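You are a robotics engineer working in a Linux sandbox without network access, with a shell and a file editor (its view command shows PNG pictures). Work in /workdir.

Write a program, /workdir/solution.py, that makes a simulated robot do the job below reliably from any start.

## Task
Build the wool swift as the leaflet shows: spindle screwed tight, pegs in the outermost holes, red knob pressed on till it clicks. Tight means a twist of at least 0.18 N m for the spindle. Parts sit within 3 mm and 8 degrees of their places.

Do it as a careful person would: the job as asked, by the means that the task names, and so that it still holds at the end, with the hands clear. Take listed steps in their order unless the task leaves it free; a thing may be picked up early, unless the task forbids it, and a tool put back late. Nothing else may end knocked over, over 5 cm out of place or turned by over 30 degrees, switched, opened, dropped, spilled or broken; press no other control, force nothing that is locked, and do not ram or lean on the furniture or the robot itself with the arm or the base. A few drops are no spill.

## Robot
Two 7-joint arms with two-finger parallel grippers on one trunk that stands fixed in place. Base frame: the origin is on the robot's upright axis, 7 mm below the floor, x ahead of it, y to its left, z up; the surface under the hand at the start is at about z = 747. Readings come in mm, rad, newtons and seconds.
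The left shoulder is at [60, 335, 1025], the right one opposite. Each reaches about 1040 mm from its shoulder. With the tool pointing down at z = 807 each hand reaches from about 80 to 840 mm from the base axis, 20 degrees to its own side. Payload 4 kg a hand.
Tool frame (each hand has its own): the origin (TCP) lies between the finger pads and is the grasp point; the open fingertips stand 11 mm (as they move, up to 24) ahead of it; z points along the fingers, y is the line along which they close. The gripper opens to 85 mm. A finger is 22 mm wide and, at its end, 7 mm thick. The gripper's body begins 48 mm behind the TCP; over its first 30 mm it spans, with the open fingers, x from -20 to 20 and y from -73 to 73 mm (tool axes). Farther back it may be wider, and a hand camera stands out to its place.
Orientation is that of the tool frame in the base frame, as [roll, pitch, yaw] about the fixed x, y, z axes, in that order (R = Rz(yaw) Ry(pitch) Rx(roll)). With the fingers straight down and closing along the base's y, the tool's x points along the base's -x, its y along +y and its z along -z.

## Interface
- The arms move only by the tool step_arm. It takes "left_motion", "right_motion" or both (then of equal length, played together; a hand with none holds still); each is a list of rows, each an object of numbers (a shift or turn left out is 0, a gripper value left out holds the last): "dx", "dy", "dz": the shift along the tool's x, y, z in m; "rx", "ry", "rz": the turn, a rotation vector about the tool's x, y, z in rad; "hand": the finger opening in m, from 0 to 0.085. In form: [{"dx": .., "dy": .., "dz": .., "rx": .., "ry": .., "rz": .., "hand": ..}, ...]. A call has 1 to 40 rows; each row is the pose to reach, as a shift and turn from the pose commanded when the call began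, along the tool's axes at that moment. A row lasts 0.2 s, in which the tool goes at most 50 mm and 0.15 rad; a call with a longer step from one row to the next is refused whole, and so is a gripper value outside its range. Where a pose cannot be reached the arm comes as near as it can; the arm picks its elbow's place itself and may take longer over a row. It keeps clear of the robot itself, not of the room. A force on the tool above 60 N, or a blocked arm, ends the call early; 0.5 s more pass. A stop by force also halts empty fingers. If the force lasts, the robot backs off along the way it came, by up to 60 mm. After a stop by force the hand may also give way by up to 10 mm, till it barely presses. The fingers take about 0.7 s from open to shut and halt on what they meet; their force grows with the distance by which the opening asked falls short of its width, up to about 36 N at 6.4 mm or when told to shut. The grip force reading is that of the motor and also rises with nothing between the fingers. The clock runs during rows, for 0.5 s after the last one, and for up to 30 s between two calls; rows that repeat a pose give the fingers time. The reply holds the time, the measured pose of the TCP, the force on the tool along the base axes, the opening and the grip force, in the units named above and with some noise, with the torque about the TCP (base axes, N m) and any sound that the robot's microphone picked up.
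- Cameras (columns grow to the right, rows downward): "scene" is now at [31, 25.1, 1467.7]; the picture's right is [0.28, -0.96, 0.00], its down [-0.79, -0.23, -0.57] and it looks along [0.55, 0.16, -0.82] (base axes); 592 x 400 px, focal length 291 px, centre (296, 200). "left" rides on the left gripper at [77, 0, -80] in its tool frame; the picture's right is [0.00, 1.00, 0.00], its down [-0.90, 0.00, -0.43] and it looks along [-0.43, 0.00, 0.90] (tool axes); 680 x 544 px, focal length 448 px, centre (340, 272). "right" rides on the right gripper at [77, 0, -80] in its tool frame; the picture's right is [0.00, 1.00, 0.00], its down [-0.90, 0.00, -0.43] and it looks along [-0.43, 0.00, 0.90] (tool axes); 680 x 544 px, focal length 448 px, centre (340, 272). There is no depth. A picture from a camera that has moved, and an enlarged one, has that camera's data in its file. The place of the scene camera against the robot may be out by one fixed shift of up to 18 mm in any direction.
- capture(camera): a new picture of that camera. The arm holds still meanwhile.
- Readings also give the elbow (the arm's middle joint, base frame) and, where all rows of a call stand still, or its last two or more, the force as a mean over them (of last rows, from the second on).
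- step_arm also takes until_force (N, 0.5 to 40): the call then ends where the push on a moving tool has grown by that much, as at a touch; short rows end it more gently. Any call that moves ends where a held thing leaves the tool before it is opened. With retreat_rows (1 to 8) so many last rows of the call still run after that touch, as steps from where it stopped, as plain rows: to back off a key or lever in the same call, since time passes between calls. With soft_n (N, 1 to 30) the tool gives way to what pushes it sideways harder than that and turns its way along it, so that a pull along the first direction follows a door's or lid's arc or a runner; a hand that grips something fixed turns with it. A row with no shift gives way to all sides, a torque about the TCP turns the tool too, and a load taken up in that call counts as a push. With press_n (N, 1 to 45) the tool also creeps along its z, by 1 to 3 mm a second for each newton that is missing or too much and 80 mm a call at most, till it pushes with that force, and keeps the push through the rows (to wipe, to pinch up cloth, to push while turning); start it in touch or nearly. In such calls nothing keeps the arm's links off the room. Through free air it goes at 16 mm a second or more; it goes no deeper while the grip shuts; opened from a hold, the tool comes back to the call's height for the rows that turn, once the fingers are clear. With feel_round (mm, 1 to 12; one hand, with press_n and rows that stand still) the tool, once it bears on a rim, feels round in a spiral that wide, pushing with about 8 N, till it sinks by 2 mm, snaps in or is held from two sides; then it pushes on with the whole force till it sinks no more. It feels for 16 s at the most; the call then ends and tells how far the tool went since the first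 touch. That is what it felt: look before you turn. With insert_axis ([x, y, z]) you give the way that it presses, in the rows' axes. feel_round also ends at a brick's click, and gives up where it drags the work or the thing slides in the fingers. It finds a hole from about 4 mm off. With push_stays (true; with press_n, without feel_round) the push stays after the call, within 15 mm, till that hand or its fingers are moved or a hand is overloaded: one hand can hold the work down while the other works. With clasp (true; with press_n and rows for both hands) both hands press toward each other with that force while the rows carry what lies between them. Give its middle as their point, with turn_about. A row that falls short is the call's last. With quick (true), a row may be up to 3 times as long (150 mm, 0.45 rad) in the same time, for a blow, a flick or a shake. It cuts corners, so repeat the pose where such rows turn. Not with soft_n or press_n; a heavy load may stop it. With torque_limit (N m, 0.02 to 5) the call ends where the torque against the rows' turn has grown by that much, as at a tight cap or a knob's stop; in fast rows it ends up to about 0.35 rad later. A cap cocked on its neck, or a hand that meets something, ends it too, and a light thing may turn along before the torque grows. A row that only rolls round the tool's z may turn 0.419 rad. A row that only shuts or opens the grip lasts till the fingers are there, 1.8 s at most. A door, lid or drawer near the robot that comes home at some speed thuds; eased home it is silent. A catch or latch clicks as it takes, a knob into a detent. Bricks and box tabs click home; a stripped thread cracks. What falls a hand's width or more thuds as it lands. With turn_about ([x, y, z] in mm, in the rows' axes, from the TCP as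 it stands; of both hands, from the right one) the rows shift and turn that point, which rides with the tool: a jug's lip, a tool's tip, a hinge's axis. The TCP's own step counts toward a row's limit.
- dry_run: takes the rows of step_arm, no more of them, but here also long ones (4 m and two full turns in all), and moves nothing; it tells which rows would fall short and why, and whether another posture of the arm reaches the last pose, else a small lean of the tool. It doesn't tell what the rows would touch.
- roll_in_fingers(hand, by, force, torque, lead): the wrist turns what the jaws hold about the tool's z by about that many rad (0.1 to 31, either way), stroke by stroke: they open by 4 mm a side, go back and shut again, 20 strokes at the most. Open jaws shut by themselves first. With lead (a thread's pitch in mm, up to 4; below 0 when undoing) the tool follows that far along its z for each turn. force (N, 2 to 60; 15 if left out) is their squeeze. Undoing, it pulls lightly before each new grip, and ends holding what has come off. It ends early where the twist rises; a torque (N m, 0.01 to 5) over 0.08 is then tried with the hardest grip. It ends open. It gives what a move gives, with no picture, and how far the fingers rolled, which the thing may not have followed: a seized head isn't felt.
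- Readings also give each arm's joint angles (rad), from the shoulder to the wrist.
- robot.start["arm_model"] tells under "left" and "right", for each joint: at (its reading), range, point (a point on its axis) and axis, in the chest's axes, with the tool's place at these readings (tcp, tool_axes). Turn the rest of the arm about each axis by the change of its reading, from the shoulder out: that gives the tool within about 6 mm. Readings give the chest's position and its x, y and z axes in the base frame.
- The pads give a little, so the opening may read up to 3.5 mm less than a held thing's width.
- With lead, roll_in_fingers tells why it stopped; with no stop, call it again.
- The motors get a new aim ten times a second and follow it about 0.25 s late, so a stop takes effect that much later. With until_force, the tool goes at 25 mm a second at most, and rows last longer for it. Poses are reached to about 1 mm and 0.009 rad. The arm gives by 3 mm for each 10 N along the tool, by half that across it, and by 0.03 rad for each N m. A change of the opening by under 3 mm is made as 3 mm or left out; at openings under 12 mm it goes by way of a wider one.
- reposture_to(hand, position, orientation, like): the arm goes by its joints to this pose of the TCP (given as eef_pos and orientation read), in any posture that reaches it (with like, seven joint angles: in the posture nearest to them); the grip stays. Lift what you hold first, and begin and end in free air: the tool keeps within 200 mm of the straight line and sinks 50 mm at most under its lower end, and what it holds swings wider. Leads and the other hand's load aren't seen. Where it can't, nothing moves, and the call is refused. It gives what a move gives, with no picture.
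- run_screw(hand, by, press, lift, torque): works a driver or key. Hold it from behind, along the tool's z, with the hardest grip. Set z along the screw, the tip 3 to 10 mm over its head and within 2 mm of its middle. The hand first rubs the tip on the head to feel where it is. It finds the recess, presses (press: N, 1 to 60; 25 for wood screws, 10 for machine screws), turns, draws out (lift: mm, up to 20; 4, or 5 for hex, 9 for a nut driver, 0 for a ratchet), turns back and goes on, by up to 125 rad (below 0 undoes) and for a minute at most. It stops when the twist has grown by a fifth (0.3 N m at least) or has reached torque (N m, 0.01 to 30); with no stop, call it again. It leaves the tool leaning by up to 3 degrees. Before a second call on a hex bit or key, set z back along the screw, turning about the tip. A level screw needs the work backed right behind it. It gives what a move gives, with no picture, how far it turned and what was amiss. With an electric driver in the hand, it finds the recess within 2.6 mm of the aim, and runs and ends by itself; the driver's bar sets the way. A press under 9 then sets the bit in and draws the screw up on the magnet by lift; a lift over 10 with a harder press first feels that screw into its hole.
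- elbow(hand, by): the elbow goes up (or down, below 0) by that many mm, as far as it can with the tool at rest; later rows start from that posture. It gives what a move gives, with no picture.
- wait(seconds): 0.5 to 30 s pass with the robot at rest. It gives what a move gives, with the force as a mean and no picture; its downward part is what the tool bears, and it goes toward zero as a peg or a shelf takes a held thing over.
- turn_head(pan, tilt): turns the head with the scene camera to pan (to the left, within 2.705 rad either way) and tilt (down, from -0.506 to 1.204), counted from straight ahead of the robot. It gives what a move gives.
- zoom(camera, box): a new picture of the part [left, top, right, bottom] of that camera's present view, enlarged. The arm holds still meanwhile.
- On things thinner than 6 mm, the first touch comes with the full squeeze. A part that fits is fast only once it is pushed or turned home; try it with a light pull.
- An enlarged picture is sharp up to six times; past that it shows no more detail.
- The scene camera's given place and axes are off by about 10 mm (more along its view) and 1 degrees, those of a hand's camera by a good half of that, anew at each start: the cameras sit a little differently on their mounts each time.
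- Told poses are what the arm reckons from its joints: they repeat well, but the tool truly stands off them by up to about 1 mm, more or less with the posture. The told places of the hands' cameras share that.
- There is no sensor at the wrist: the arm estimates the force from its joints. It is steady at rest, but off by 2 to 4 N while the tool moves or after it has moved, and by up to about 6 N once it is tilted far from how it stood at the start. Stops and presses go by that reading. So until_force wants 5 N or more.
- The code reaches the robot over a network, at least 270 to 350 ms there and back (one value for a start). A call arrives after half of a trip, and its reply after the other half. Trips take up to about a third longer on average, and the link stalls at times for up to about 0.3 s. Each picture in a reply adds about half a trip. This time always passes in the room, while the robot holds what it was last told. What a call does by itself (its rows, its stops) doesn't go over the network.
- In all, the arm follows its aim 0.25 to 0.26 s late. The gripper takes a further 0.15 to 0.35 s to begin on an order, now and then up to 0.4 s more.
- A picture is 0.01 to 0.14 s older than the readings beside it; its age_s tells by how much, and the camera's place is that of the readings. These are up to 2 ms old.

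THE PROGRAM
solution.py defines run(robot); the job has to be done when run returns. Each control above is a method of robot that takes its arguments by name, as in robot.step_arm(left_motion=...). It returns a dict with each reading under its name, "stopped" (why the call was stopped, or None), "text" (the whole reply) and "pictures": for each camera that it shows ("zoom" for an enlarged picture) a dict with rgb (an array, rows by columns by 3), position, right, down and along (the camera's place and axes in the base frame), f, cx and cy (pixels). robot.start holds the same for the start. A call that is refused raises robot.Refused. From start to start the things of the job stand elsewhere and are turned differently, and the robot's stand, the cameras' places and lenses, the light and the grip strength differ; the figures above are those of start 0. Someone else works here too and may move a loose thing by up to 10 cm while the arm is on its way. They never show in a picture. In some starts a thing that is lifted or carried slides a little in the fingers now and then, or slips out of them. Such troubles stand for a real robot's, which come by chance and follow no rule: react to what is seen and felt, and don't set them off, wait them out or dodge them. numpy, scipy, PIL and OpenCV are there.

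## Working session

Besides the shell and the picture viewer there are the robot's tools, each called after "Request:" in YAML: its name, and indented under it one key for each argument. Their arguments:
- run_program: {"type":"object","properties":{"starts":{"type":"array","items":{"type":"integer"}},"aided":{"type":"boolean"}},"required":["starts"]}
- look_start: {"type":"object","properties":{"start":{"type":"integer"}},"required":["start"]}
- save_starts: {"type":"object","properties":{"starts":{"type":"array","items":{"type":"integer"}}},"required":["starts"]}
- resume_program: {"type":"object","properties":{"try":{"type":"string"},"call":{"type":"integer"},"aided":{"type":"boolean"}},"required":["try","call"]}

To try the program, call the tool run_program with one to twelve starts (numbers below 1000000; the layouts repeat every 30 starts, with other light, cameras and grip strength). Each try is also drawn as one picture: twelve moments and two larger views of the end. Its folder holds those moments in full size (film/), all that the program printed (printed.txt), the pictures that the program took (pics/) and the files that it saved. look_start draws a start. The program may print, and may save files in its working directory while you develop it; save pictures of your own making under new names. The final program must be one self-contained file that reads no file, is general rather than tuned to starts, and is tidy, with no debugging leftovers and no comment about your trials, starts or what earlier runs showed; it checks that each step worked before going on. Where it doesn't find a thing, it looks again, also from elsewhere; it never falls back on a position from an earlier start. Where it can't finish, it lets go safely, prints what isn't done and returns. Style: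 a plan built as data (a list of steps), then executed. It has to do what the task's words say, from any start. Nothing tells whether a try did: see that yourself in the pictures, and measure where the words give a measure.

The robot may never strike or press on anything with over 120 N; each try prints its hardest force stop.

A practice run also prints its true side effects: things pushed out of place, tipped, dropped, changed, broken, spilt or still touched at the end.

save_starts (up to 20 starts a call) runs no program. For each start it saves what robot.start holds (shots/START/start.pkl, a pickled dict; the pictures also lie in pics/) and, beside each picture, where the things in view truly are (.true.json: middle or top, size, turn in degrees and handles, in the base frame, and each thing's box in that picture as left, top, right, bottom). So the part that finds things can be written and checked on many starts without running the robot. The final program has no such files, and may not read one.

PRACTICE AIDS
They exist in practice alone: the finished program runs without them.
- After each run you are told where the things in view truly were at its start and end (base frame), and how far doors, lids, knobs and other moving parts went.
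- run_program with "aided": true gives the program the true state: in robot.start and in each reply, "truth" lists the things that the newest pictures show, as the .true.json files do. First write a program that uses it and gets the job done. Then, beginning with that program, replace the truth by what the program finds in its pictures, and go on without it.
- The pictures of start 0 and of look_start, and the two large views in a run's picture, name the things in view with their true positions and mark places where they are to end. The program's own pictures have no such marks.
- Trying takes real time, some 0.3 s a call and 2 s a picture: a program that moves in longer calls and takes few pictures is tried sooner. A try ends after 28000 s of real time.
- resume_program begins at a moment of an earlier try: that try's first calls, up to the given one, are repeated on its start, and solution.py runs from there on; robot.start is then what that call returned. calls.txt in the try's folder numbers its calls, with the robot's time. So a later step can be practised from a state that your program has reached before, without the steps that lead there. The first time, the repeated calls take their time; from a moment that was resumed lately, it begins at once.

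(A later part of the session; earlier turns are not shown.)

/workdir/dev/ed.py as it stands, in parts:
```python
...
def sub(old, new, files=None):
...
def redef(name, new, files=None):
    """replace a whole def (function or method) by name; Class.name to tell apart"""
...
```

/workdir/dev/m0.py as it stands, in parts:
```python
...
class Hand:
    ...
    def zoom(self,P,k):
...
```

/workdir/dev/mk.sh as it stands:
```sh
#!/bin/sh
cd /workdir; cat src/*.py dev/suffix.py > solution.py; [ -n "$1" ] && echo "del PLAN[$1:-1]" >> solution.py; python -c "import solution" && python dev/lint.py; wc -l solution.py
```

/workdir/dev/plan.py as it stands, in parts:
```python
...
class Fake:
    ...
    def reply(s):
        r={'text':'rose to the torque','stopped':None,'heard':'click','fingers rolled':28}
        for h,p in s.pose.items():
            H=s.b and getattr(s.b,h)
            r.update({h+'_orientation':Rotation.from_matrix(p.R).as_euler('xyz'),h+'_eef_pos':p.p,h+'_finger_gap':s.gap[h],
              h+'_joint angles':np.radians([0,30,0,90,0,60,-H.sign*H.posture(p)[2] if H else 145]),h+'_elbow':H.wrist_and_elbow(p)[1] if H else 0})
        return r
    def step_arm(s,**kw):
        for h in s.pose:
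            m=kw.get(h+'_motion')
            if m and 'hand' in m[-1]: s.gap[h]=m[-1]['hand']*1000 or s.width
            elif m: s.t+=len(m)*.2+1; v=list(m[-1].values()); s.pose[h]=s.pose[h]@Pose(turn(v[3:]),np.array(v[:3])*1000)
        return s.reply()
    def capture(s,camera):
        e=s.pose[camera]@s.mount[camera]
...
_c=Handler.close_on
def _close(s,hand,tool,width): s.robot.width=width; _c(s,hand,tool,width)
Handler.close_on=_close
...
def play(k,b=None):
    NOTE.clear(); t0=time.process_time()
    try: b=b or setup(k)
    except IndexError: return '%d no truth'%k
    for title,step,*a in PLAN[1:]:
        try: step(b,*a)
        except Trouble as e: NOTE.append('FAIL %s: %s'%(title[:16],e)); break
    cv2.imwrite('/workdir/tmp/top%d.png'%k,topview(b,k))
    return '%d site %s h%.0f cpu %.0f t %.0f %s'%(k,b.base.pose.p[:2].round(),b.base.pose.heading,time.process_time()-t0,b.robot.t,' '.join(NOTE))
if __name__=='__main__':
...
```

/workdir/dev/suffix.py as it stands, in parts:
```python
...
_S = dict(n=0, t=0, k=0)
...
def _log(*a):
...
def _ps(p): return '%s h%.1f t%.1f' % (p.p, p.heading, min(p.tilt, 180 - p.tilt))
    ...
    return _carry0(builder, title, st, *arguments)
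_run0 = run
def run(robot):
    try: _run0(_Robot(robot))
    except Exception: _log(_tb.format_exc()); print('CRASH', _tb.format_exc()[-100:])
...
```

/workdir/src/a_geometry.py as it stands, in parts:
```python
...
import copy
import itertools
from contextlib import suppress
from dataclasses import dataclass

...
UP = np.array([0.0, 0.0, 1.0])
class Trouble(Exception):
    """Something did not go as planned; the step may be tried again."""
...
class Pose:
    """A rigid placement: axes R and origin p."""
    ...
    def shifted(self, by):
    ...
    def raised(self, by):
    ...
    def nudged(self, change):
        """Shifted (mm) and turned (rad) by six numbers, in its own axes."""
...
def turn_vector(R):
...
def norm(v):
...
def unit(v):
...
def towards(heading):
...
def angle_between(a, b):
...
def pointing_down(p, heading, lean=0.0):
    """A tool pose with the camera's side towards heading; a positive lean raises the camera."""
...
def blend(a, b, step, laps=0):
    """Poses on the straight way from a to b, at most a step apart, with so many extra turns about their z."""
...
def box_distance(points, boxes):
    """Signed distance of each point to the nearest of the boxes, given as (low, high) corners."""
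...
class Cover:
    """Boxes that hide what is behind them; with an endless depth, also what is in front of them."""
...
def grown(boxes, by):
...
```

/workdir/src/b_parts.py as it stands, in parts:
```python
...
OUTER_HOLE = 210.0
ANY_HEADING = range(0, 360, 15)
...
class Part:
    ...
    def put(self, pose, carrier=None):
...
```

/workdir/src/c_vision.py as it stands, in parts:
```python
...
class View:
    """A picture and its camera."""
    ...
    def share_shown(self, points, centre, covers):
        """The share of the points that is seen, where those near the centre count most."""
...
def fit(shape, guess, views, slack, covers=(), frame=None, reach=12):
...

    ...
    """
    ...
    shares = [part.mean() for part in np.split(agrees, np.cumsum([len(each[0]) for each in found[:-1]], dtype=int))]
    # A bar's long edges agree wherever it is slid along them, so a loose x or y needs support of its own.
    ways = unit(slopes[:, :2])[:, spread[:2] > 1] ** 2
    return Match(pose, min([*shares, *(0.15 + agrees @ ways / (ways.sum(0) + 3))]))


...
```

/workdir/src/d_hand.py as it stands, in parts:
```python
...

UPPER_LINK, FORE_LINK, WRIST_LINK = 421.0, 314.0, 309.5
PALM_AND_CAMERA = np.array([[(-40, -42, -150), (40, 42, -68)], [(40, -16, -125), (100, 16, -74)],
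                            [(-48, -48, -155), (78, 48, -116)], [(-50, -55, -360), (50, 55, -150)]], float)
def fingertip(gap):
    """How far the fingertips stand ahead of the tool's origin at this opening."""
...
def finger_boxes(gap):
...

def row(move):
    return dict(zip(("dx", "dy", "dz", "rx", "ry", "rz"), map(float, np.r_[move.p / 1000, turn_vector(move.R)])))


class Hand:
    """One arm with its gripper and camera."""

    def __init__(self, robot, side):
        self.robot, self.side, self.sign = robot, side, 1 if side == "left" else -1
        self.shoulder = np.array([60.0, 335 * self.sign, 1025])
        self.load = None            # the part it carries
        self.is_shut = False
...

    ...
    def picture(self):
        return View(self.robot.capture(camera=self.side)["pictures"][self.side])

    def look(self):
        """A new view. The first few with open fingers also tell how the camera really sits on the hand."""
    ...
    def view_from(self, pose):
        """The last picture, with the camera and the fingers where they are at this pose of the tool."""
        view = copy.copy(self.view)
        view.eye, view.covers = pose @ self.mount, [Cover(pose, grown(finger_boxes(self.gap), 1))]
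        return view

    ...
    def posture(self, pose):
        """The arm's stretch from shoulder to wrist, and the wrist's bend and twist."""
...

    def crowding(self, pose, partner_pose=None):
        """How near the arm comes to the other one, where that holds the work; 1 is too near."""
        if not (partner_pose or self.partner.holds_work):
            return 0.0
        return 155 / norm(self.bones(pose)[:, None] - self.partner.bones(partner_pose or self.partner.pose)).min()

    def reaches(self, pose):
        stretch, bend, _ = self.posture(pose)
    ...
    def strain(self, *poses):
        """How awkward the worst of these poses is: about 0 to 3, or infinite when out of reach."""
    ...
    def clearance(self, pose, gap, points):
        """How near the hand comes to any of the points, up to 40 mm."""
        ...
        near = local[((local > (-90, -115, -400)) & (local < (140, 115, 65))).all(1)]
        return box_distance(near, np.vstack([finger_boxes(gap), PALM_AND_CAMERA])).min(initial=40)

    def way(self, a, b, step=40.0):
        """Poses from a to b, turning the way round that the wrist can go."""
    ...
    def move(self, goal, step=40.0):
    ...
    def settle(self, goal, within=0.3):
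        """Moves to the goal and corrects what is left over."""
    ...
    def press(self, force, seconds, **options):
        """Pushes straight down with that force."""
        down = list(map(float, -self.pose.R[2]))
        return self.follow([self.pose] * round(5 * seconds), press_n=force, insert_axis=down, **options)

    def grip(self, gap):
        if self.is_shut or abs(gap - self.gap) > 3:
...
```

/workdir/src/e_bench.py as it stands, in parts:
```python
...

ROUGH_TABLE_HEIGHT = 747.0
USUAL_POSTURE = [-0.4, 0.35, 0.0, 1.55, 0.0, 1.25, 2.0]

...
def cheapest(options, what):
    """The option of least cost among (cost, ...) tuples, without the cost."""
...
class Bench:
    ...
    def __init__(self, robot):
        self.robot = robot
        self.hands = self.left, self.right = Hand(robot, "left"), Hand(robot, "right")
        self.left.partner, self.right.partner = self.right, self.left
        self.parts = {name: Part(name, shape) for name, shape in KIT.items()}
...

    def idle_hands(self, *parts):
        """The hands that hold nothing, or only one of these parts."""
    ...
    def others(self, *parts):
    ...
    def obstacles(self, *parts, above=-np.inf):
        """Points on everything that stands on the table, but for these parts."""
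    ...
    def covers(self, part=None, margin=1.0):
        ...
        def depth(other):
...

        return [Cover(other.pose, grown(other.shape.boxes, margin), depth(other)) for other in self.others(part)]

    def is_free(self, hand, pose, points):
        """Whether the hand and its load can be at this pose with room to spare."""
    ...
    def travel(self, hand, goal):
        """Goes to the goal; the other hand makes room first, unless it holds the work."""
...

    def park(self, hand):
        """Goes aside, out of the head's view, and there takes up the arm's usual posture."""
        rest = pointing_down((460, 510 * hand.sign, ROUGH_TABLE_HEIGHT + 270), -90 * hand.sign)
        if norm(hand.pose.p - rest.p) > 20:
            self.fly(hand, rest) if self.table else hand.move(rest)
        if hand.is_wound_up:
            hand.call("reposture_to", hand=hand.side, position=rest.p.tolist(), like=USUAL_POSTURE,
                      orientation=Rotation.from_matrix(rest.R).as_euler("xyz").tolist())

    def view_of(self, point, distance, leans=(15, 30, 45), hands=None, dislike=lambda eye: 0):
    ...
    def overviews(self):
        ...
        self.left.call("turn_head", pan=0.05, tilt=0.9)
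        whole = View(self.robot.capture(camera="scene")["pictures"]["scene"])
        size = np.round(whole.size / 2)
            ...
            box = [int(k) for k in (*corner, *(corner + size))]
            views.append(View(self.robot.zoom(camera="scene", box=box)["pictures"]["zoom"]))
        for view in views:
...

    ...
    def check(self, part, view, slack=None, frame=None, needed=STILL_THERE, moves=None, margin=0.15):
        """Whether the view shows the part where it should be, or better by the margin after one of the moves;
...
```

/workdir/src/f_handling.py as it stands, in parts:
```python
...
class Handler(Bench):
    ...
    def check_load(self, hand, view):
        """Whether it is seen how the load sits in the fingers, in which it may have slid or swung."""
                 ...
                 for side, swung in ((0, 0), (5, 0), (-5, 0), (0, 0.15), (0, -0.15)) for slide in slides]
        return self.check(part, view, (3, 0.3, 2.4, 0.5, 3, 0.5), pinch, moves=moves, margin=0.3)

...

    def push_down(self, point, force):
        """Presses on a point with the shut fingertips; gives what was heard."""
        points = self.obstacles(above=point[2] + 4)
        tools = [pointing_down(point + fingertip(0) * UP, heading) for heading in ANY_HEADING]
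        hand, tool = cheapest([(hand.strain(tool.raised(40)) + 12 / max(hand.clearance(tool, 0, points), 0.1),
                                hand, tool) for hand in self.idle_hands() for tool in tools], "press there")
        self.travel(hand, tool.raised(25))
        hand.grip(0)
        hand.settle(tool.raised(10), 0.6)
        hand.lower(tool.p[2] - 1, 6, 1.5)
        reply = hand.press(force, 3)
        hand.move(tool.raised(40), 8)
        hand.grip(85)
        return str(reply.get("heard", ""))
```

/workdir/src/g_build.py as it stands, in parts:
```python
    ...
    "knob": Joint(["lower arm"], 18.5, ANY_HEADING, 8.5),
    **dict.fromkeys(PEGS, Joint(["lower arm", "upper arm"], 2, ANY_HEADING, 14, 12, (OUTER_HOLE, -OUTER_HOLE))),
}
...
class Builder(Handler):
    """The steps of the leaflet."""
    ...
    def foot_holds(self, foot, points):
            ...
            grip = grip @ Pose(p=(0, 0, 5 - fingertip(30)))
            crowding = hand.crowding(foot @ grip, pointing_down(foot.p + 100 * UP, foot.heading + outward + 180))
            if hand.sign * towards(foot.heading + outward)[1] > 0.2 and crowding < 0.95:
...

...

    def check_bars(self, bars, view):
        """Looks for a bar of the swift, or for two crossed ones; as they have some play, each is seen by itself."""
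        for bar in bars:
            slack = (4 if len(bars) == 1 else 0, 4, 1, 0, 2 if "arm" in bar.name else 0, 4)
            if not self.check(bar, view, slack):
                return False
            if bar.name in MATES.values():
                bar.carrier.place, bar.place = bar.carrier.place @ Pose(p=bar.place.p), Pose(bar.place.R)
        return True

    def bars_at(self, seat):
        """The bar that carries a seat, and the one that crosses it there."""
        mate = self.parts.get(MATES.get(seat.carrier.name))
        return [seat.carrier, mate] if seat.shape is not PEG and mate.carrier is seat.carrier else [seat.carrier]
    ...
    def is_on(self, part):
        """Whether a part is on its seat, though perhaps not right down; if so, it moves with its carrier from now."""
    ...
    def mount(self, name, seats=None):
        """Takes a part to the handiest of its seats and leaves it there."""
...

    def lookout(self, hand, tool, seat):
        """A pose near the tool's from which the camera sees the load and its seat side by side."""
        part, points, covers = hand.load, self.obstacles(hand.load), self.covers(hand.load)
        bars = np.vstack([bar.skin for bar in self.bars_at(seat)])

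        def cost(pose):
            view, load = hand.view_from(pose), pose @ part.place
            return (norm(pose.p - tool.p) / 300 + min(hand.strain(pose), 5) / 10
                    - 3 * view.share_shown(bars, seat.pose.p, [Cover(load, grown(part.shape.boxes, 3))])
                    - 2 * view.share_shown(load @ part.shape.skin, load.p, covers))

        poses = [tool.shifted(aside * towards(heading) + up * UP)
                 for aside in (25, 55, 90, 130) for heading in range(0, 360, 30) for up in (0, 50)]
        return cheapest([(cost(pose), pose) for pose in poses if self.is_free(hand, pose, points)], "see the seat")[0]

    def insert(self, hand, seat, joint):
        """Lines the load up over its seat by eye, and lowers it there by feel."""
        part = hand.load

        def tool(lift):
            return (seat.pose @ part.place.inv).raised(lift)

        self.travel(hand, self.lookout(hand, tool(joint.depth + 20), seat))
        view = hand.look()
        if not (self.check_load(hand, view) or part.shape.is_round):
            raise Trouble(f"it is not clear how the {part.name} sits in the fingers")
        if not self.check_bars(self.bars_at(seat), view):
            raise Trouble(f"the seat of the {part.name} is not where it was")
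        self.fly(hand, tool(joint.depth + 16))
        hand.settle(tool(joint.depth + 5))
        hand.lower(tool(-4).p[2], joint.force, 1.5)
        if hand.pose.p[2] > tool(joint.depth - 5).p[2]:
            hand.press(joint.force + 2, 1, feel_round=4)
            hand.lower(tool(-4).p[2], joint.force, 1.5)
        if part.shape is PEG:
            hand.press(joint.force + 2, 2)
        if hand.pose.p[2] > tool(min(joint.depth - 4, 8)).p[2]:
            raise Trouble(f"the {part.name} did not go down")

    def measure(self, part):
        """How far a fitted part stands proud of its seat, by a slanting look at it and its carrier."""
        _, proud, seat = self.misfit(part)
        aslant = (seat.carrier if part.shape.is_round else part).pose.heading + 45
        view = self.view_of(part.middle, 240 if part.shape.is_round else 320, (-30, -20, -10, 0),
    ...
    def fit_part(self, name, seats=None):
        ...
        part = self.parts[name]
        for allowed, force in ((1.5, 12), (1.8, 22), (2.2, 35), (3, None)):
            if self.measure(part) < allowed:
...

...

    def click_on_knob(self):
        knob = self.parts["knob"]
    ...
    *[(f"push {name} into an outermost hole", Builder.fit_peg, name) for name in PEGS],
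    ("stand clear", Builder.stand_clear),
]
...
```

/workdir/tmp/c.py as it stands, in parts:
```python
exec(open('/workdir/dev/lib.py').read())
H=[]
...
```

```bash
cd /workdir && cat > tmp/e.py <<'E'
import sys; sys.path.insert(0,'/workdir/dev')
from ed import *
sub('''    def __init__(self, robot, side):
        self.robot, self.side, self.sign = robot, side, 1 if side == "left" else -1
        self.shoulder = np.array([60.0, 335 * self.sign, 1025])
''','''    def __init__(self, robot, side, sounds):
        self.robot, self.side, self.sign = robot, side, 1 if side == "left" else -1
        self.shoulder = np.array([60.0, 335 * self.sign, 1025])
        self.rest = pointing_down((460, 510 * self.sign, ROUGH_TABLE_HEIGHT + 270), -90 * self.sign)
        self.resting_bones = self.bones(self.rest)
        self.sounds = sounds        # all that the robot has heard
''')
sub('''ROUGH_TABLE_HEIGHT = 747.0
''','')
sub('''UPPER_LINK, FORE_LINK, WRIST_LINK =''','''ROUGH_TABLE_HEIGHT = 747.0
UPPER_LINK, FORE_LINK, WRIST_LINK =''')
redef('Hand.call','''
    def ask(self, control, **arguments):
        try:
            reply = getattr(self.robot, control)(**arguments)
        except self.robot.Refused as refusal:
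            raise Trouble(f"{control} was refused: {refusal}")
        self.sounds += re.findall(r"\\w+", str(reply.get("heard", "")))
        return reply

    def call(self, control, **arguments):
        reply = self.ask(control, **arguments)
        angles, position, self.gap, joints, self.elbow = (
            reply[f"{self.side}_{name}"] for name in ("orientation", "eef_pos", "finger_gap", "joint angles", "elbow"))
        self.pose = Pose(Rotation.from_euler("xyz", angles).as_matrix(), position)
        self.joints = np.degrees(joints)
        return reply
''')
sub('View(self.robot.capture(camera=self.side)["pictures"][self.side])','View(self.ask("capture", camera=self.side)["pictures"][self.side])')
sub('View(self.robot.capture(camera="scene")','View(self.left.ask("capture", camera="scene")')
sub('View(self.robot.zoom(camera="scene", box=box)','View(self.left.ask("zoom", camera="scene", box=box)')
redef('crowding','''
    def crowding(self, pose, partner_pose=None):
        """How near the arm comes to the other one, which rests unless it holds the work; 1 is too near."""
        other = self.partner
        bones = other.bones(partner_pose or other.pose) if partner_pose or other.holds_work else other.resting_bones
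        return 155 / norm(self.bones(pose)[:, None] - bones).min()
''')
redef('follow','''
    def play(self, start, poses, **options):
        return self.call("step_arm", **{f"{self.side}_motion": [row(start.inv @ pose) for pose in poses]}, **options)

    def follow(self, path, **options):
        """Plays the poses, one a row, up to a touch if until_force asks for one; gives the last reply."""
        start, batch = self.pose, 39 if options else 22
        for k in range(0, len(path), batch):
            poses = path[k:k + batch]
            reply = self.play(start, poses, **options)
            if "out of reach" in reply["text"]:
                self.go_back([start, *poses])
                raise Trouble(f"the {self.side} hand fell short")
            if reply["stopped"] and "as much as was asked" not in reply["stopped"] and "press_n" not in options:
                raise Trouble(f"the {self.side} hand was stopped: {reply['stopped']}")
            if reply["stopped"]:
                break
            start = poses[-1]
        return reply

    def go_back(self, path):
        """Returns to the start of a path along which the hand got stuck."""
        k = np.argmin([norm(pose.p - self.pose.p) + 300 * norm(turn_vector(pose.R.T @ self.pose.R)) for pose in path])
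        self.play(self.pose, (blend(self.pose, path[k], 40) + path[k::-1])[:40])
''')
redef('lower','''
    def lower(self, height, force, step, tries=4):
        """Goes straight down to that height or to a touch that proves real; gives how far short it ends."""
        for _ in range(tries):
            before = self.pose.p[2]
            reply = self.follow(self.way(self.pose, self.pose.raised(height - before), step), until_force=force)
            if not reply["stopped"] or self.pose.p[2] > before - 2 or self.pose.p[2] < height + 1:
                break
        return self.pose.p[2] - height
''')
sub('''        return self.follow([self.pose] * round''','''        self.follow([self.pose] * round''')
sub('import itertools\n','import itertools\nimport re\n')
sub('''        self.robot = robot
        self.hands = self.left, self.right = Hand(robot, "left"), Hand(robot, "right")
''','''        self.sounds = []
        self.hands = self.left, self.right = [Hand(robot, side, self.sounds) for side in ("left", "right")]
''')
redef('park','''
    def park(self, hand):
        """Goes aside, out of the head's view, and there takes up the arm's usual posture."""
        if norm(hand.pose.p - hand.rest.p) > 20:
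            self.fly(hand, hand.rest) if self.table else hand.move(hand.rest)
        if hand.is_wound_up:
            hand.call("reposture_to", hand=hand.side, position=hand.rest.p.tolist(), like=USUAL_POSTURE,
                      orientation=Rotation.from_matrix(hand.rest.R).as_euler("xyz").tolist())
''')
sub('''        return [Cover(other.pose, grown(other.shape.boxes, margin), depth(other)) for other in self.others(part)]
''','''        return [*(Cover(other.pose, grown(other.shape.boxes, margin), depth(other)) for other in self.others(part)),
                *(Cover(hand.pose, grown(hand_boxes(hand.gap), 2)) for hand in self.hands if hand.holds_work)]
''')
sub('''def row(move):''','''def hand_boxes(gap):
    return np.vstack([finger_boxes(gap), PALM_AND_CAMERA])


def row(move):''')
sub('box_distance(near, np.vstack([finger_boxes(gap), PALM_AND_CAMERA]))','box_distance(near, hand_boxes(gap))')
sub('''        view.eye, view.covers = pose @ self.mount, [Cover(pose, grown(finger_boxes(self.gap), 1))]
''','''        gap = min(self.gap, self.load.shape.pinch[1] - 1) if self.load else self.gap
        view.eye, view.covers = pose @ self.mount, [Cover(pose, grown(finger_boxes(gap), 1.5))]
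''')
sub('(3, 0.3, 2.4, 0.5, 3, 0.5), pinch','(3, 0.9, 2.4, 1, 3, 0.5), pinch')
redef('push_down','''
    def push_down(self, point, force):
        """Presses on a point with the shut fingertips."""
        points = self.obstacles(above=point[2] + 4)
        tools = [pointing_down(point + fingertip(0) * UP, heading) for heading in ANY_HEADING]
        hand, tool = cheapest([(hand.strain(tool.raised(40)) + 12 / max(hand.clearance(tool, 0, points), 0.1),
                                hand, tool) for hand in self.idle_hands() for tool in tools], "press there")
        self.travel(hand, tool.raised(25))
        hand.grip(0)
        hand.settle(tool.raised(10), 0.6)
        with hand.partner.standing_firm():
            hand.lower(tool.p[2] - 1, 6, 1.5, tries=1)
        hand.press(force, 3)
        hand.move(tool.raised(40), 8)
        hand.grip(85)
''')
sub('''    def grip(self, gap):''','''    @contextmanager
    def standing_firm(self):
        """A hand that holds the work gives way when the other one is stopped by a touch; this brings it back."""
        pose = self.pose
        yield
        if self.holds_work:
            self.call("wait", seconds=0.5)
            self.settle(pose, 1)

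    def grip(self, gap):''')
sub('from contextlib import suppress','from contextlib import contextmanager, suppress')
redef('check_bars','''
    def check_bars(self, bars, view):
        """Looks for a bar of the swift, or for two crossed ones; each may turn by itself, but all share one hub."""
        for bar in bars:
            hub = bar.pose.p
            if not self.check(bar, view, (4 if len(bars) == 1 else 3, 4, 1, 0, 2 if "arm" in bar.name else 0, 4)):
                return False
            if bar.carrier:
                seen = bar.pose
                self.base.put(self.base.pose.shifted(seen.p - hub))
                bar.put(seen, bar.carrier)
        return True
''')
sub('''    # A bar's long edges agree wherever it is slid along them, so a loose x or y needs support of its own.
    ways = unit(slopes[:, :2])[:, spread[:2] > 1] ** 2
''','''    # A bar's long edges agree wherever it is slid along them, so the looser of x and y needs support of its own.
    ways = unit(slopes[:, :2])[:, spread[:2] >= max(1, *spread[:2])] ** 2
''')
redef('lookout','''
    def lookout(self, hand, tool, seat):
        """A pose near the tool's from which the camera looks down on the load and its seat, side by side."""
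        part, points, covers = hand.load, self.obstacles(hand.load), self.covers(hand.load)
        bars = np.vstack([bar.skin for bar in self.bars_at(seat)])

        def cost(pose):
            view, load = hand.view_from(pose), pose @ part.place
            return (norm(pose.p - tool.p) / 300 + min(hand.strain(pose), 5) / 10
                    + max(0, angle_between(view.eye.p - seat.pose.p, UP) - 45) / 15
                    - 3 * view.share_shown(bars, seat.pose.p, [Cover(load, grown(part.shape.boxes, 3))])
                    - 2 * view.share_shown(load @ part.shape.skin, load.p, covers))

        lean = np.arctan2(tool.x[2], -tool.z[2])
        steep = tool.nudged((0, 0, 0, 0, np.clip(lean, -0.2, 0.7) - lean, 0))
        poses = [steep.shifted(aside * towards(heading) + up * UP)
                 for aside in (25, 55, 90, 130) for heading in range(0, 360, 30) for up in (0, 50, 100)]
        return cheapest([(cost(pose), pose) for pose in poses if self.is_free(hand, pose, points)], "see the seat")[0]
''')
redef('insert','''
    def insert(self, hand, seat, joint):
        """Lines the load up over its seat by eye, and lowers it there by feel."""
        part = hand.load

        def tool(lift):
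            return (seat.pose @ part.place.inv).raised(lift)

        def goes_down():
            with hand.partner.standing_firm():
                hand.lower(tool(-4.5).p[2], joint.force, 1.5, tries=1 if hand.partner.holds_work else 4)
            return hand.pose.p[2] < tool(min(joint.depth / 2, 6.5)).p[2]

        self.travel(hand, self.lookout(hand, tool(joint.depth + 20), seat))
        view = hand.look()
        if not (self.check_load(hand, view) or part.shape.is_round):
            raise Trouble(f"it is not clear how the {part.name} sits in the fingers")
        if not self.check_bars(self.bars_at(seat), view):
            raise Trouble(f"the seat of the {part.name} is not where it was")
        self.fly(hand, tool(joint.depth + 16))
        hand.settle(tool(joint.depth + 5))
        if not goes_down():
            hand.move(hand.pose.raised(5), 3)
            with hand.partner.standing_firm():
                hand.press(8, 1, feel_round=5)
            if not goes_down():
                raise Trouble(f"the {part.name} did not go down")
''')
sub('ANY_HEADING, 14, 12, (OUTER_HOLE','ANY_HEADING, 14, 9, (OUTER_HOLE')
sub('((1.5, 12), (1.8, 22), (2.2, 35), (3, None))','((1.5, 10), (1.8, 16), (2.2, 28), (3, None))')
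redef('click_on_knob','''
    def knob_is_fast(self):
        """Whether it has been heard to click, and not to pop off again since."""
        return ["pop", *(sound for sound in self.sounds if sound in ("click", "snap", "pop"))][-1] != "pop"

    def click_on_knob(self):
        knob = self.parts["knob"]
        for force in (35, 45):
            if not self.knob_is_fast():
                self.mount("knob")
                self.measure(knob)
                self.push_down(knob.pose @ (0, 0, 22), force)
        if not self.knob_is_fast():
            raise Trouble("the knob did not click")
''')
sub('''    ("stand clear", Builder''','''    ("press the knob on again if it has popped off", Builder.click_on_knob),
    ("stand clear", Builder''')
E
python tmp/e.py; grep -n "standing_firm" src/*.py
```

```text
src/d_hand.py:196:    def standing_firm(self):
src/f_handling.py:177:        with hand.partner.standing_firm():
src/g_build.py:163:            with hand.partner.standing_firm():
src/g_build.py:177:            with hand.partner.standing_firm():
```

```bash
cd /workdir && cat > tmp/e.py <<'E'
import sys; sys.path.insert(0,'/workdir/dev')
from ed import *
redef('click_on_knob','''
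    def click_on_knob(self):
        knob = self.parts["knob"]
        if not self.is_on(knob):
            self.sounds.clear()
            self.mount("knob")
        for force in (35, 45):
            if not self.knob_is_fast():
                self.measure(knob)
                self.push_down(knob.pose @ (0, 0, 22), force)
        if not self.knob_is_fast():
            raise Trouble("the knob did not click")
''')
sub("""r={'text':'rose to the torque','stopped':None,'heard':'click','fingers rolled':28}""","""r={'text':'rose to the torque','stopped':None,'fingers rolled':28}""",['dev/plan.py'])
sub("""        return s.reply()
    def capture""","""        return dict(s.reply(),heard='snap' if kw.get('press_n',0)>30 else '')
    def capture""",['dev/plan.py'])
sub("s.robot.width=width","hand.robot.width=width",['dev/plan.py'])
sub("b.robot.t,","b.left.robot.t,",['dev/plan.py'])
sub('''_run0 = run
def run(robot):
''','''FAULTS = []
_play0 = Hand.play
def _play(self, start, poses, **options):
    F = _S.get('fault')
    if F and self.load and self.load.name == F[0] and not options:
        F[1] -= len(poses)
        if F[1] < 0:
            _S['fault'] = None; _play0(self, start, poses[:max(1, len(poses) + F[1])])
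            _log('FAULT drop', F[0], _ps(self.load.pose)); print('FAULT', F[0])
            self.call("step_arm", **{f"{self.side}_motion": [{"hand": (self.gap + 10) / 1000}] * 3 + [{"hand": 0}]})
            raise Trouble('injected slip')
    return _play0(self, start, poses, **options)
Hand.play = _play
_run0 = run
def run(robot):
    rng = np.random.default_rng(int(robot.start['left_eef_pos'][0] * 10 + robot.start['pictures']['scene']['rgb'].mean()))
    if FAULTS: _S['fault'] = [FAULTS[rng.integers(len(FAULTS))], rng.integers(3, 24)]
''',['dev/suffix.py'])
E
python tmp/e.py; sh dev/mk.sh; echo "ATTEMPTS = 4" >> solution.py; export OMP_NUM_THREADS=1 OPENBLAS_NUM_THREADS=1; time python dev/plan.py | cut -c1-110
```

```text
1669 solution.py
0 site [440. 180.] h0 cpu 25 t 524 relay spindle leanl45
1 site [575.  60.] h120 cpu 30 t 567 relay foot relay spindle leanl54
2 site [455.  45.] h0 cpu 25 t 545 relay foot leanr70
3 site [440.  15.] h15 cpu 23 t 522 leanl45
4 site [470.  30.] h120 cpu 26 t 532 relay foot leanr54
5 site [485.  30.] h90 cpu 26 t 552 relay spindle leanl45
6 site [440.  45.] h-60 cpu 27 t 531 relay spindle leanr54
7 site [440.  75.] h0 cpu 24 t 497 leanr45
8 site [455. -15.] h45 cpu 23 t 510 leanl45
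9 site [575.  30.] h75 cpu 27 t 592 relay foot relay spindle leanl54
10 site [380. 180.] h135 cpu 24 t 500 leanl54
11 site [485.  45.] h180 cpu 23 t 507 leanl45
12 site [380. 165.] h-45 cpu 24 t 494 leanr54
13 site [455. -30.] h-135 cpu 27 t 526 relay spindle leanl54
14 site [485.  30.] h-165 cpu 23 t 517 leanl54
15 site [425.  45.] h120 cpu 24 t 561 relay spindle leanl45
16 site [500.  60.] h-135 cpu 26 t 515 relay foot leanr70 via:spindle
17 site [470.  15.] h105 cpu 26 t 540 relay spindle leanl45
18 site [425.  45.] h-90 cpu 22 t 510 leanr45
19 site [530.  30.] h-135 cpu 28 t 559 relay spindle leanl54
20 site [395.  60.] h15 cpu 25 t 567 relay spindle leanl45
21 site [395. -60.] h135 cpu 24 t 543 relay spindle leanr54
22 site [485.  75.] h15 cpu 22 t 521 leanl45
23 site [470.  45.] h180 cpu 24 t 534 relay spindle leanl45
24 site [470.  90.] h-165 cpu 23 t 517 leanl45
25 site [455.  75.] h30 cpu 28 t 558 relay foot relay spindle leanl54
26 site [425. 180.] h-90 cpu 22 t 478 leanr70
27 site [395. 150.] h-165 cpu 25 t 538 relay foot leanr45
28 site [440.  30.] h60 cpu 22 t 524 leanl54
29 site [410.  30.] h150 cpu 29 t 582 relay foot relay spindle leanr45
real	6m37.082s
user	12m27.723s
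sys	0m0.692s
```

Request:
run_program:
  starts: [9,13,21,3,4,10]
  aided: true

```text
start 9: the program ran to its end; ended at 239 s after 112 calls; force stops 0; side effects: swift foot is still touched; picture: runs/033_start9/film.png
truly, at the start (base frame, mm): swift base middle [562.0, -221.0, 744.0], turned 3.0 degrees; cross foot middle [626.0, 106.0, 744.0], turned -123.0 degrees; thick washer middle [576.0, -381.0, 760.0], turned -175.0 degrees; swift arm middle [699.0, 310.0, 743.0], turned -4.0 degrees; swift arm middle [722.0, 401.0, 743.0], turned -10.0 degrees; skein peg middle [491.0, -323.0, 797.0], turned -175.0 degrees; skein peg middle [541.0, -318.0, 797.0], turned -175.0 degrees; skein peg middle [590.0, -314.0, 797.0], turned -175.0 degrees; skein peg middle [640.0, -310.0, 797.0], turned -175.0 degrees; spindle middle [690.0, -107.0, 754.0], turned 154.0 degrees; red knob middle [643.0, -375.0, 766.0], turned -85.0 degrees; drilled block middle [568.0, -351.0, 748.0], turned -85.0 degrees
truly, at the end (base frame, mm): swift base middle [514.0, 121.0, 744.0], turned 45.0 degrees; cross foot middle [514.0, 122.0, 744.0], turned 135.0 degrees; thick washer middle [576.0, -381.0, 760.0], turned -175.0 degrees; swift arm middle [699.0, 310.0, 743.0], turned -4.0 degrees; swift arm middle [722.0, 401.0, 743.0], turned -10.0 degrees; skein peg middle [491.0, -323.0, 797.0], turned -175.0 degrees; skein peg middle [541.0, -318.0, 797.0], turned -175.0 degrees; skein peg middle [590.0, -314.0, 797.0], turned -175.0 degrees; skein peg middle [640.0, -310.0, 797.0], turned -175.0 degrees; spindle middle [690.0, -107.0, 754.0], turned 154.0 degrees; red knob middle [643.0, -375.0, 766.0], turned -85.0 degrees; drilled block middle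 [568.0, -351.0, 748.0], turned -85.0 degrees; leaflet middle [867.0, -29.0, 868.0], turned -88.0 degrees
CRASH         ~~~~~^^^^^^^^^^^^^^^^^^^^^
TypeError: <lambda>() got an unexpected keyword argument 'tries'

start 13: the program ran to its end; ended at 235 s after 111 calls; force stops 0; side effects: swift foot is still touched; picture: runs/033_start13/film.png
truly, at the start (base frame, mm): swift base middle [482.0, 123.0, 748.0], turned 78.0 degrees; cross foot middle [709.0, 254.0, 748.0], turned -12.0 degrees; thick washer middle [575.0, -356.0, 764.0], turned -153.0 degrees; swift arm middle [600.0, 440.0, 747.0], turned 176.0 degrees; swift arm middle [575.0, 360.0, 747.0], turned 4.0 degrees; skein peg middle [474.0, -333.0, 801.0], turned -153.0 degrees; skein peg middle [519.0, -311.0, 801.0], turned -153.0 degrees; skein peg middle [564.0, -289.0, 801.0], turned -153.0 degrees; skein peg middle [609.0, -266.0, 801.0], turned -153.0 degrees; spindle middle [537.0, -126.0, 758.0], turned 121.0 degrees; red knob middle [635.0, -326.0, 770.0], turned -63.0 degrees; drilled block middle [557.0, -331.0, 752.0], turned -63.0 degrees; leaflet middle [811.0, -49.0, 872.0], turned -77.0 degrees
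truly, at the end (base frame, mm): swift base middle [440.0, 134.0, 748.0], turned 136.0 degrees; cross foot middle [441.0, 134.0, 748.0], turned 46.0 degrees; thick washer middle [575.0, -356.0, 764.0], turned -153.0 degrees; swift arm middle [600.0, 440.0, 747.0], turned 176.0 degrees; swift arm middle [575.0, 360.0, 747.0], turned 4.0 degrees; skein peg middle [474.0, -333.0, 801.0], turned -153.0 degrees; skein peg middle [519.0, -311.0, 801.0], turned -153.0 degrees; skein peg middle [564.0, -289.0, 801.0], turned -153.0 degrees; skein peg middle [609.0, -266.0, 801.0], turned -153.0 degrees; spindle middle [537.0, -126.0, 758.0], turned 121.0 degrees; red knob middle [635.0, -326.0, 770.0], turned -63.0 degrees; drilled block middle [557.0, -331.0, 752.0], turned -63.0 degrees; leaflet middle [811.0, -49.0, 872.0], turned -77.0 degrees
CRASH         ~~~~~^^^^^^^^^^^^^^^^^^^^^
TypeError: <lambda>() got an unexpected keyword argument 'tries'

start 21: the program ran to its end; ended at 422 s after 185 calls; force stops 0; side effects: swift foot is still touched; picture: runs/033_start21/film.png
truly, at the start (base frame, mm): swift base middle [438.0, -80.0, 754.0], turned -123.0 degrees; cross foot middle [436.0, 100.0, 754.0], turned -10.0 degrees; thick washer middle [402.0, -437.0, 770.0], turned -151.0 degrees; swift arm middle [590.0, 167.0, 753.0], turned -11.0 degrees; swift arm middle [616.0, 264.0, 753.0], turned 2.0 degrees; skein peg middle [301.0, -418.0, 807.0], turned -151.0 degrees; skein peg middle [344.0, -394.0, 807.0], turned -151.0 degrees; skein peg middle [388.0, -370.0, 807.0], turned -151.0 degrees; skein peg middle [432.0, -346.0, 807.0], turned -151.0 degrees; spindle middle [377.0, -249.0, 764.0], turned 97.0 degrees; red knob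 middle [461.0, -405.0, 776.0], turned -61.0 degrees; drilled block middle [383.0, -413.0, 758.0], turned -61.0 degrees
truly, at the end (base frame, mm): swift base middle [484.0, -31.0, 754.0], turned -165.0 degrees; cross foot middle [484.0, -31.0, 754.0], turned -75.0 degrees; thick washer middle [402.0, -437.0, 770.0], turned -151.0 degrees; swift arm middle [590.0, 167.0, 753.0], turned -11.0 degrees; swift arm middle [616.0, 264.0, 753.0], turned 2.0 degrees; skein peg middle [301.0, -418.0, 807.0], turned -151.0 degrees; skein peg middle [344.0, -394.0, 807.0], turned -151.0 degrees; skein peg middle [388.0, -370.0, 807.0], turned -151.0 degrees; skein peg middle [432.0, -346.0, 807.0], turned -151.0 degrees; spindle middle [377.0, -249.0, 764.0], turned 97.0 degrees; red knob middle [461.0, -405.0, 776.0], turned -61.0 degrees; drilled block middle [383.0, -413.0, 758.0], turned -61.0 degrees; wool ball middle [745.0, -688.0, 775.0], turned -137.0 degrees; wool ball middle [796.0, -594.0, 775.0], turned 173.0 degrees; leaflet middle [833.0, -246.0, 878.0], turned -96.0 degrees
lay the base where there is room: the right hand was stopped: stopped in row 5 (right hand): the held thing left the tool; the commanded pose is now the measured one
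lay the base where there is room: the right hand was stopped: stopped in row 5 (right hand): the held thing left the tool; the commanded pose is now the measured one
CRASH         ~~~~~^^^^^^^^^^^^^^^^^^^^^
TypeError: <lambda>() got an unexpected keyword argument 'tries'

start 3: the program ran to its end; ended at 482 s after 189 calls; force stops 0; side effects: swift foot is still touched; picture: runs/033_start3/film.png
truly, at the start (base frame, mm): swift base middle [469.0, -32.0, 759.0], turned 41.0 degrees; cross foot middle [441.0, 108.0, 759.0], turned -169.0 degrees; thick washer middle [431.0, -386.0, 774.0], turned -168.0 degrees; swift arm middle [457.0, 288.0, 758.0], turned -2.0 degrees; swift arm middle [472.0, 395.0, 758.0], turned 13.0 degrees; skein peg middle [339.0, -339.0, 812.0], turned -168.0 degrees; skein peg middle [388.0, -329.0, 812.0], turned -168.0 degrees; skein peg middle [437.0, -318.0, 812.0], turned -168.0 degrees; skein peg middle [486.0, -308.0, 812.0], turned -168.0 degrees; spindle middle [584.0, -285.0, 768.0], turned 166.0 degrees; red knob middle [496.0, -372.0, 781.0], turned -78.0 degrees; drilled block middle [420.0, -358.0, 763.0], turned -78.0 degrees; wool ball middle [841.0, -510.0, 780.0], turned -126.0 degrees; wool ball middle [874.0, -407.0, 780.0], turned -176.0 degrees
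truly, at the end (base frame, mm): swift base middle [425.0, 16.0, 759.0], turned 15.0 degrees; cross foot middle [424.0, 16.0, 759.0], turned 105.0 degrees; thick washer middle [431.0, -386.0, 774.0], turned -168.0 degrees; swift arm middle [457.0, 288.0, 758.0], turned -2.0 degrees; swift arm middle [472.0, 395.0, 758.0], turned 13.0 degrees; skein peg middle [339.0, -339.0, 812.0], turned -168.0 degrees; skein peg middle [388.0, -329.0, 812.0], turned -168.0 degrees; skein peg middle [437.0, -318.0, 812.0], turned -168.0 degrees; skein peg middle [486.0, -308.0, 812.0], turned -168.0 degrees; spindle middle [584.0, -285.0, 768.0], turned 166.0 degrees; red knob middle [496.0, -372.0, 781.0], turned -78.0 degrees; drilled block middle [420.0, -358.0, 763.0], turned -78.0 degrees; leaflet middle [791.0, -74.0, 882.0], turned -81.0 degrees; wool ball middle [841.0, -510.0, 780.0], turned -126.0 degrees
CRASH         ~~~~~^^^^^^^^^^^^^^^^^^^^^
TypeError: <lambda>() got an unexpected keyword argument 'tries'

start 4: the program ran to its end; ended at 238 s after 111 calls; force stops 0; side effects: swift foot is still touched; picture: runs/033_start4/film.png
truly, at the start (base frame, mm): swift base middle [638.0, -102.0, 740.0], turned 41.0 degrees; cross foot middle [491.0, -67.0, 740.0], turned -89.0 degrees; thick washer middle [585.0, -353.0, 755.0], turned 176.0 degrees; swift arm middle [643.0, 239.0, 739.0], turned 2.0 degrees; swift arm middle [634.0, 364.0, 739.0], turned 4.0 degrees; skein peg middle [509.0, -282.0, 793.0], turned 176.0 degrees; skein peg middle [559.0, -286.0, 793.0], turned 176.0 degrees; skein peg middle [609.0, -289.0, 793.0], turned 176.0 degrees; skein peg middle [659.0, -292.0, 793.0], turned 176.0 degrees; spindle middle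 [629.0, -495.0, 749.0], turned 5.0 degrees; red knob middle [652.0, -357.0, 762.0], turned -94.0 degrees; drilled block middle [582.0, -322.0, 744.0], turned -94.0 degrees
truly, at the end (base frame, mm): swift base middle [455.0, 29.0, 740.0], turned 120.0 degrees; cross foot middle [455.0, 30.0, 740.0], turned -150.0 degrees; thick washer middle [585.0, -353.0, 755.0], turned 176.0 degrees; swift arm middle [643.0, 239.0, 739.0], turned 2.0 degrees; swift arm middle [634.0, 364.0, 739.0], turned 4.0 degrees; skein peg middle [509.0, -282.0, 793.0], turned 176.0 degrees; skein peg middle [559.0, -286.0, 793.0], turned 176.0 degrees; skein peg middle [609.0, -289.0, 793.0], turned 176.0 degrees; skein peg middle [659.0, -292.0, 793.0], turned 176.0 degrees; spindle middle [629.0, -495.0, 749.0], turned 5.0 degrees; red knob middle [652.0, -357.0, 762.0], turned -94.0 degrees; drilled block middle [582.0, -322.0, 744.0], turned -94.0 degrees
CRASH         ~~~~~^^^^^^^^^^^^^^^^^^^^^
TypeError: <lambda>() got an unexpected keyword argument 'tries'

start 10: the program ran to its end; ended at 278 s after 116 calls; force stops 0; side effects: swift foot is still touched; picture: runs/033_start10/film.png
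truly, at the start (base frame, mm): swift base middle [565.0, 125.0, 742.0], turned -142.0 degrees; cross foot middle [534.0, 296.0, 742.0], turned 29.0 degrees; thick washer middle [449.0, -172.0, 758.0], turned -155.0 degrees; swift arm middle [461.0, 425.0, 741.0], turned 12.0 degrees; swift arm middle [481.0, 536.0, 741.0], turned 15.0 degrees; skein peg middle [349.0, -147.0, 795.0], turned -155.0 degrees; skein peg middle [394.0, -126.0, 795.0], turned -155.0 degrees; skein peg middle [439.0, -104.0, 795.0], turned -155.0 degrees; skein peg middle [484.0, -83.0, 795.0], turned -155.0 degrees; spindle middle [641.0, -46.0, 752.0], turned -78.0 degrees; red knob middle [510.0, -143.0, 764.0], turned -65.0 degrees; drilled block middle [432.0, -147.0, 746.0], turned -65.0 degrees; leaflet middle [825.0, 154.0, 866.0], turned -81.0 degrees
truly, at the end (base frame, mm): swift base middle [380.0, 180.0, 742.0], turned 135.0 degrees; cross foot middle [380.0, 180.0, 743.0], turned 45.0 degrees; thick washer middle [449.0, -172.0, 758.0], turned -155.0 degrees; swift arm middle [461.0, 425.0, 741.0], turned 12.0 degrees; swift arm middle [481.0, 536.0, 741.0], turned 15.0 degrees; skein peg middle [349.0, -147.0, 795.0], turned -155.0 degrees; skein peg middle [394.0, -126.0, 795.0], turned -155.0 degrees; skein peg middle [439.0, -104.0, 795.0], turned -155.0 degrees; skein peg middle [484.0, -83.0, 795.0], turned -155.0 degrees; spindle middle [641.0, -46.0, 752.0], turned -78.0 degrees; red knob middle [510.0, -143.0, 764.0], turned -65.0 degrees; drilled block middle [432.0, -147.0, 746.0], turned -65.0 degrees
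CRASH         ~~~~~^^^^^^^^^^^^^^^^^^^^^
TypeError: <lambda>() got an unexpected keyword argument 'tries'
```

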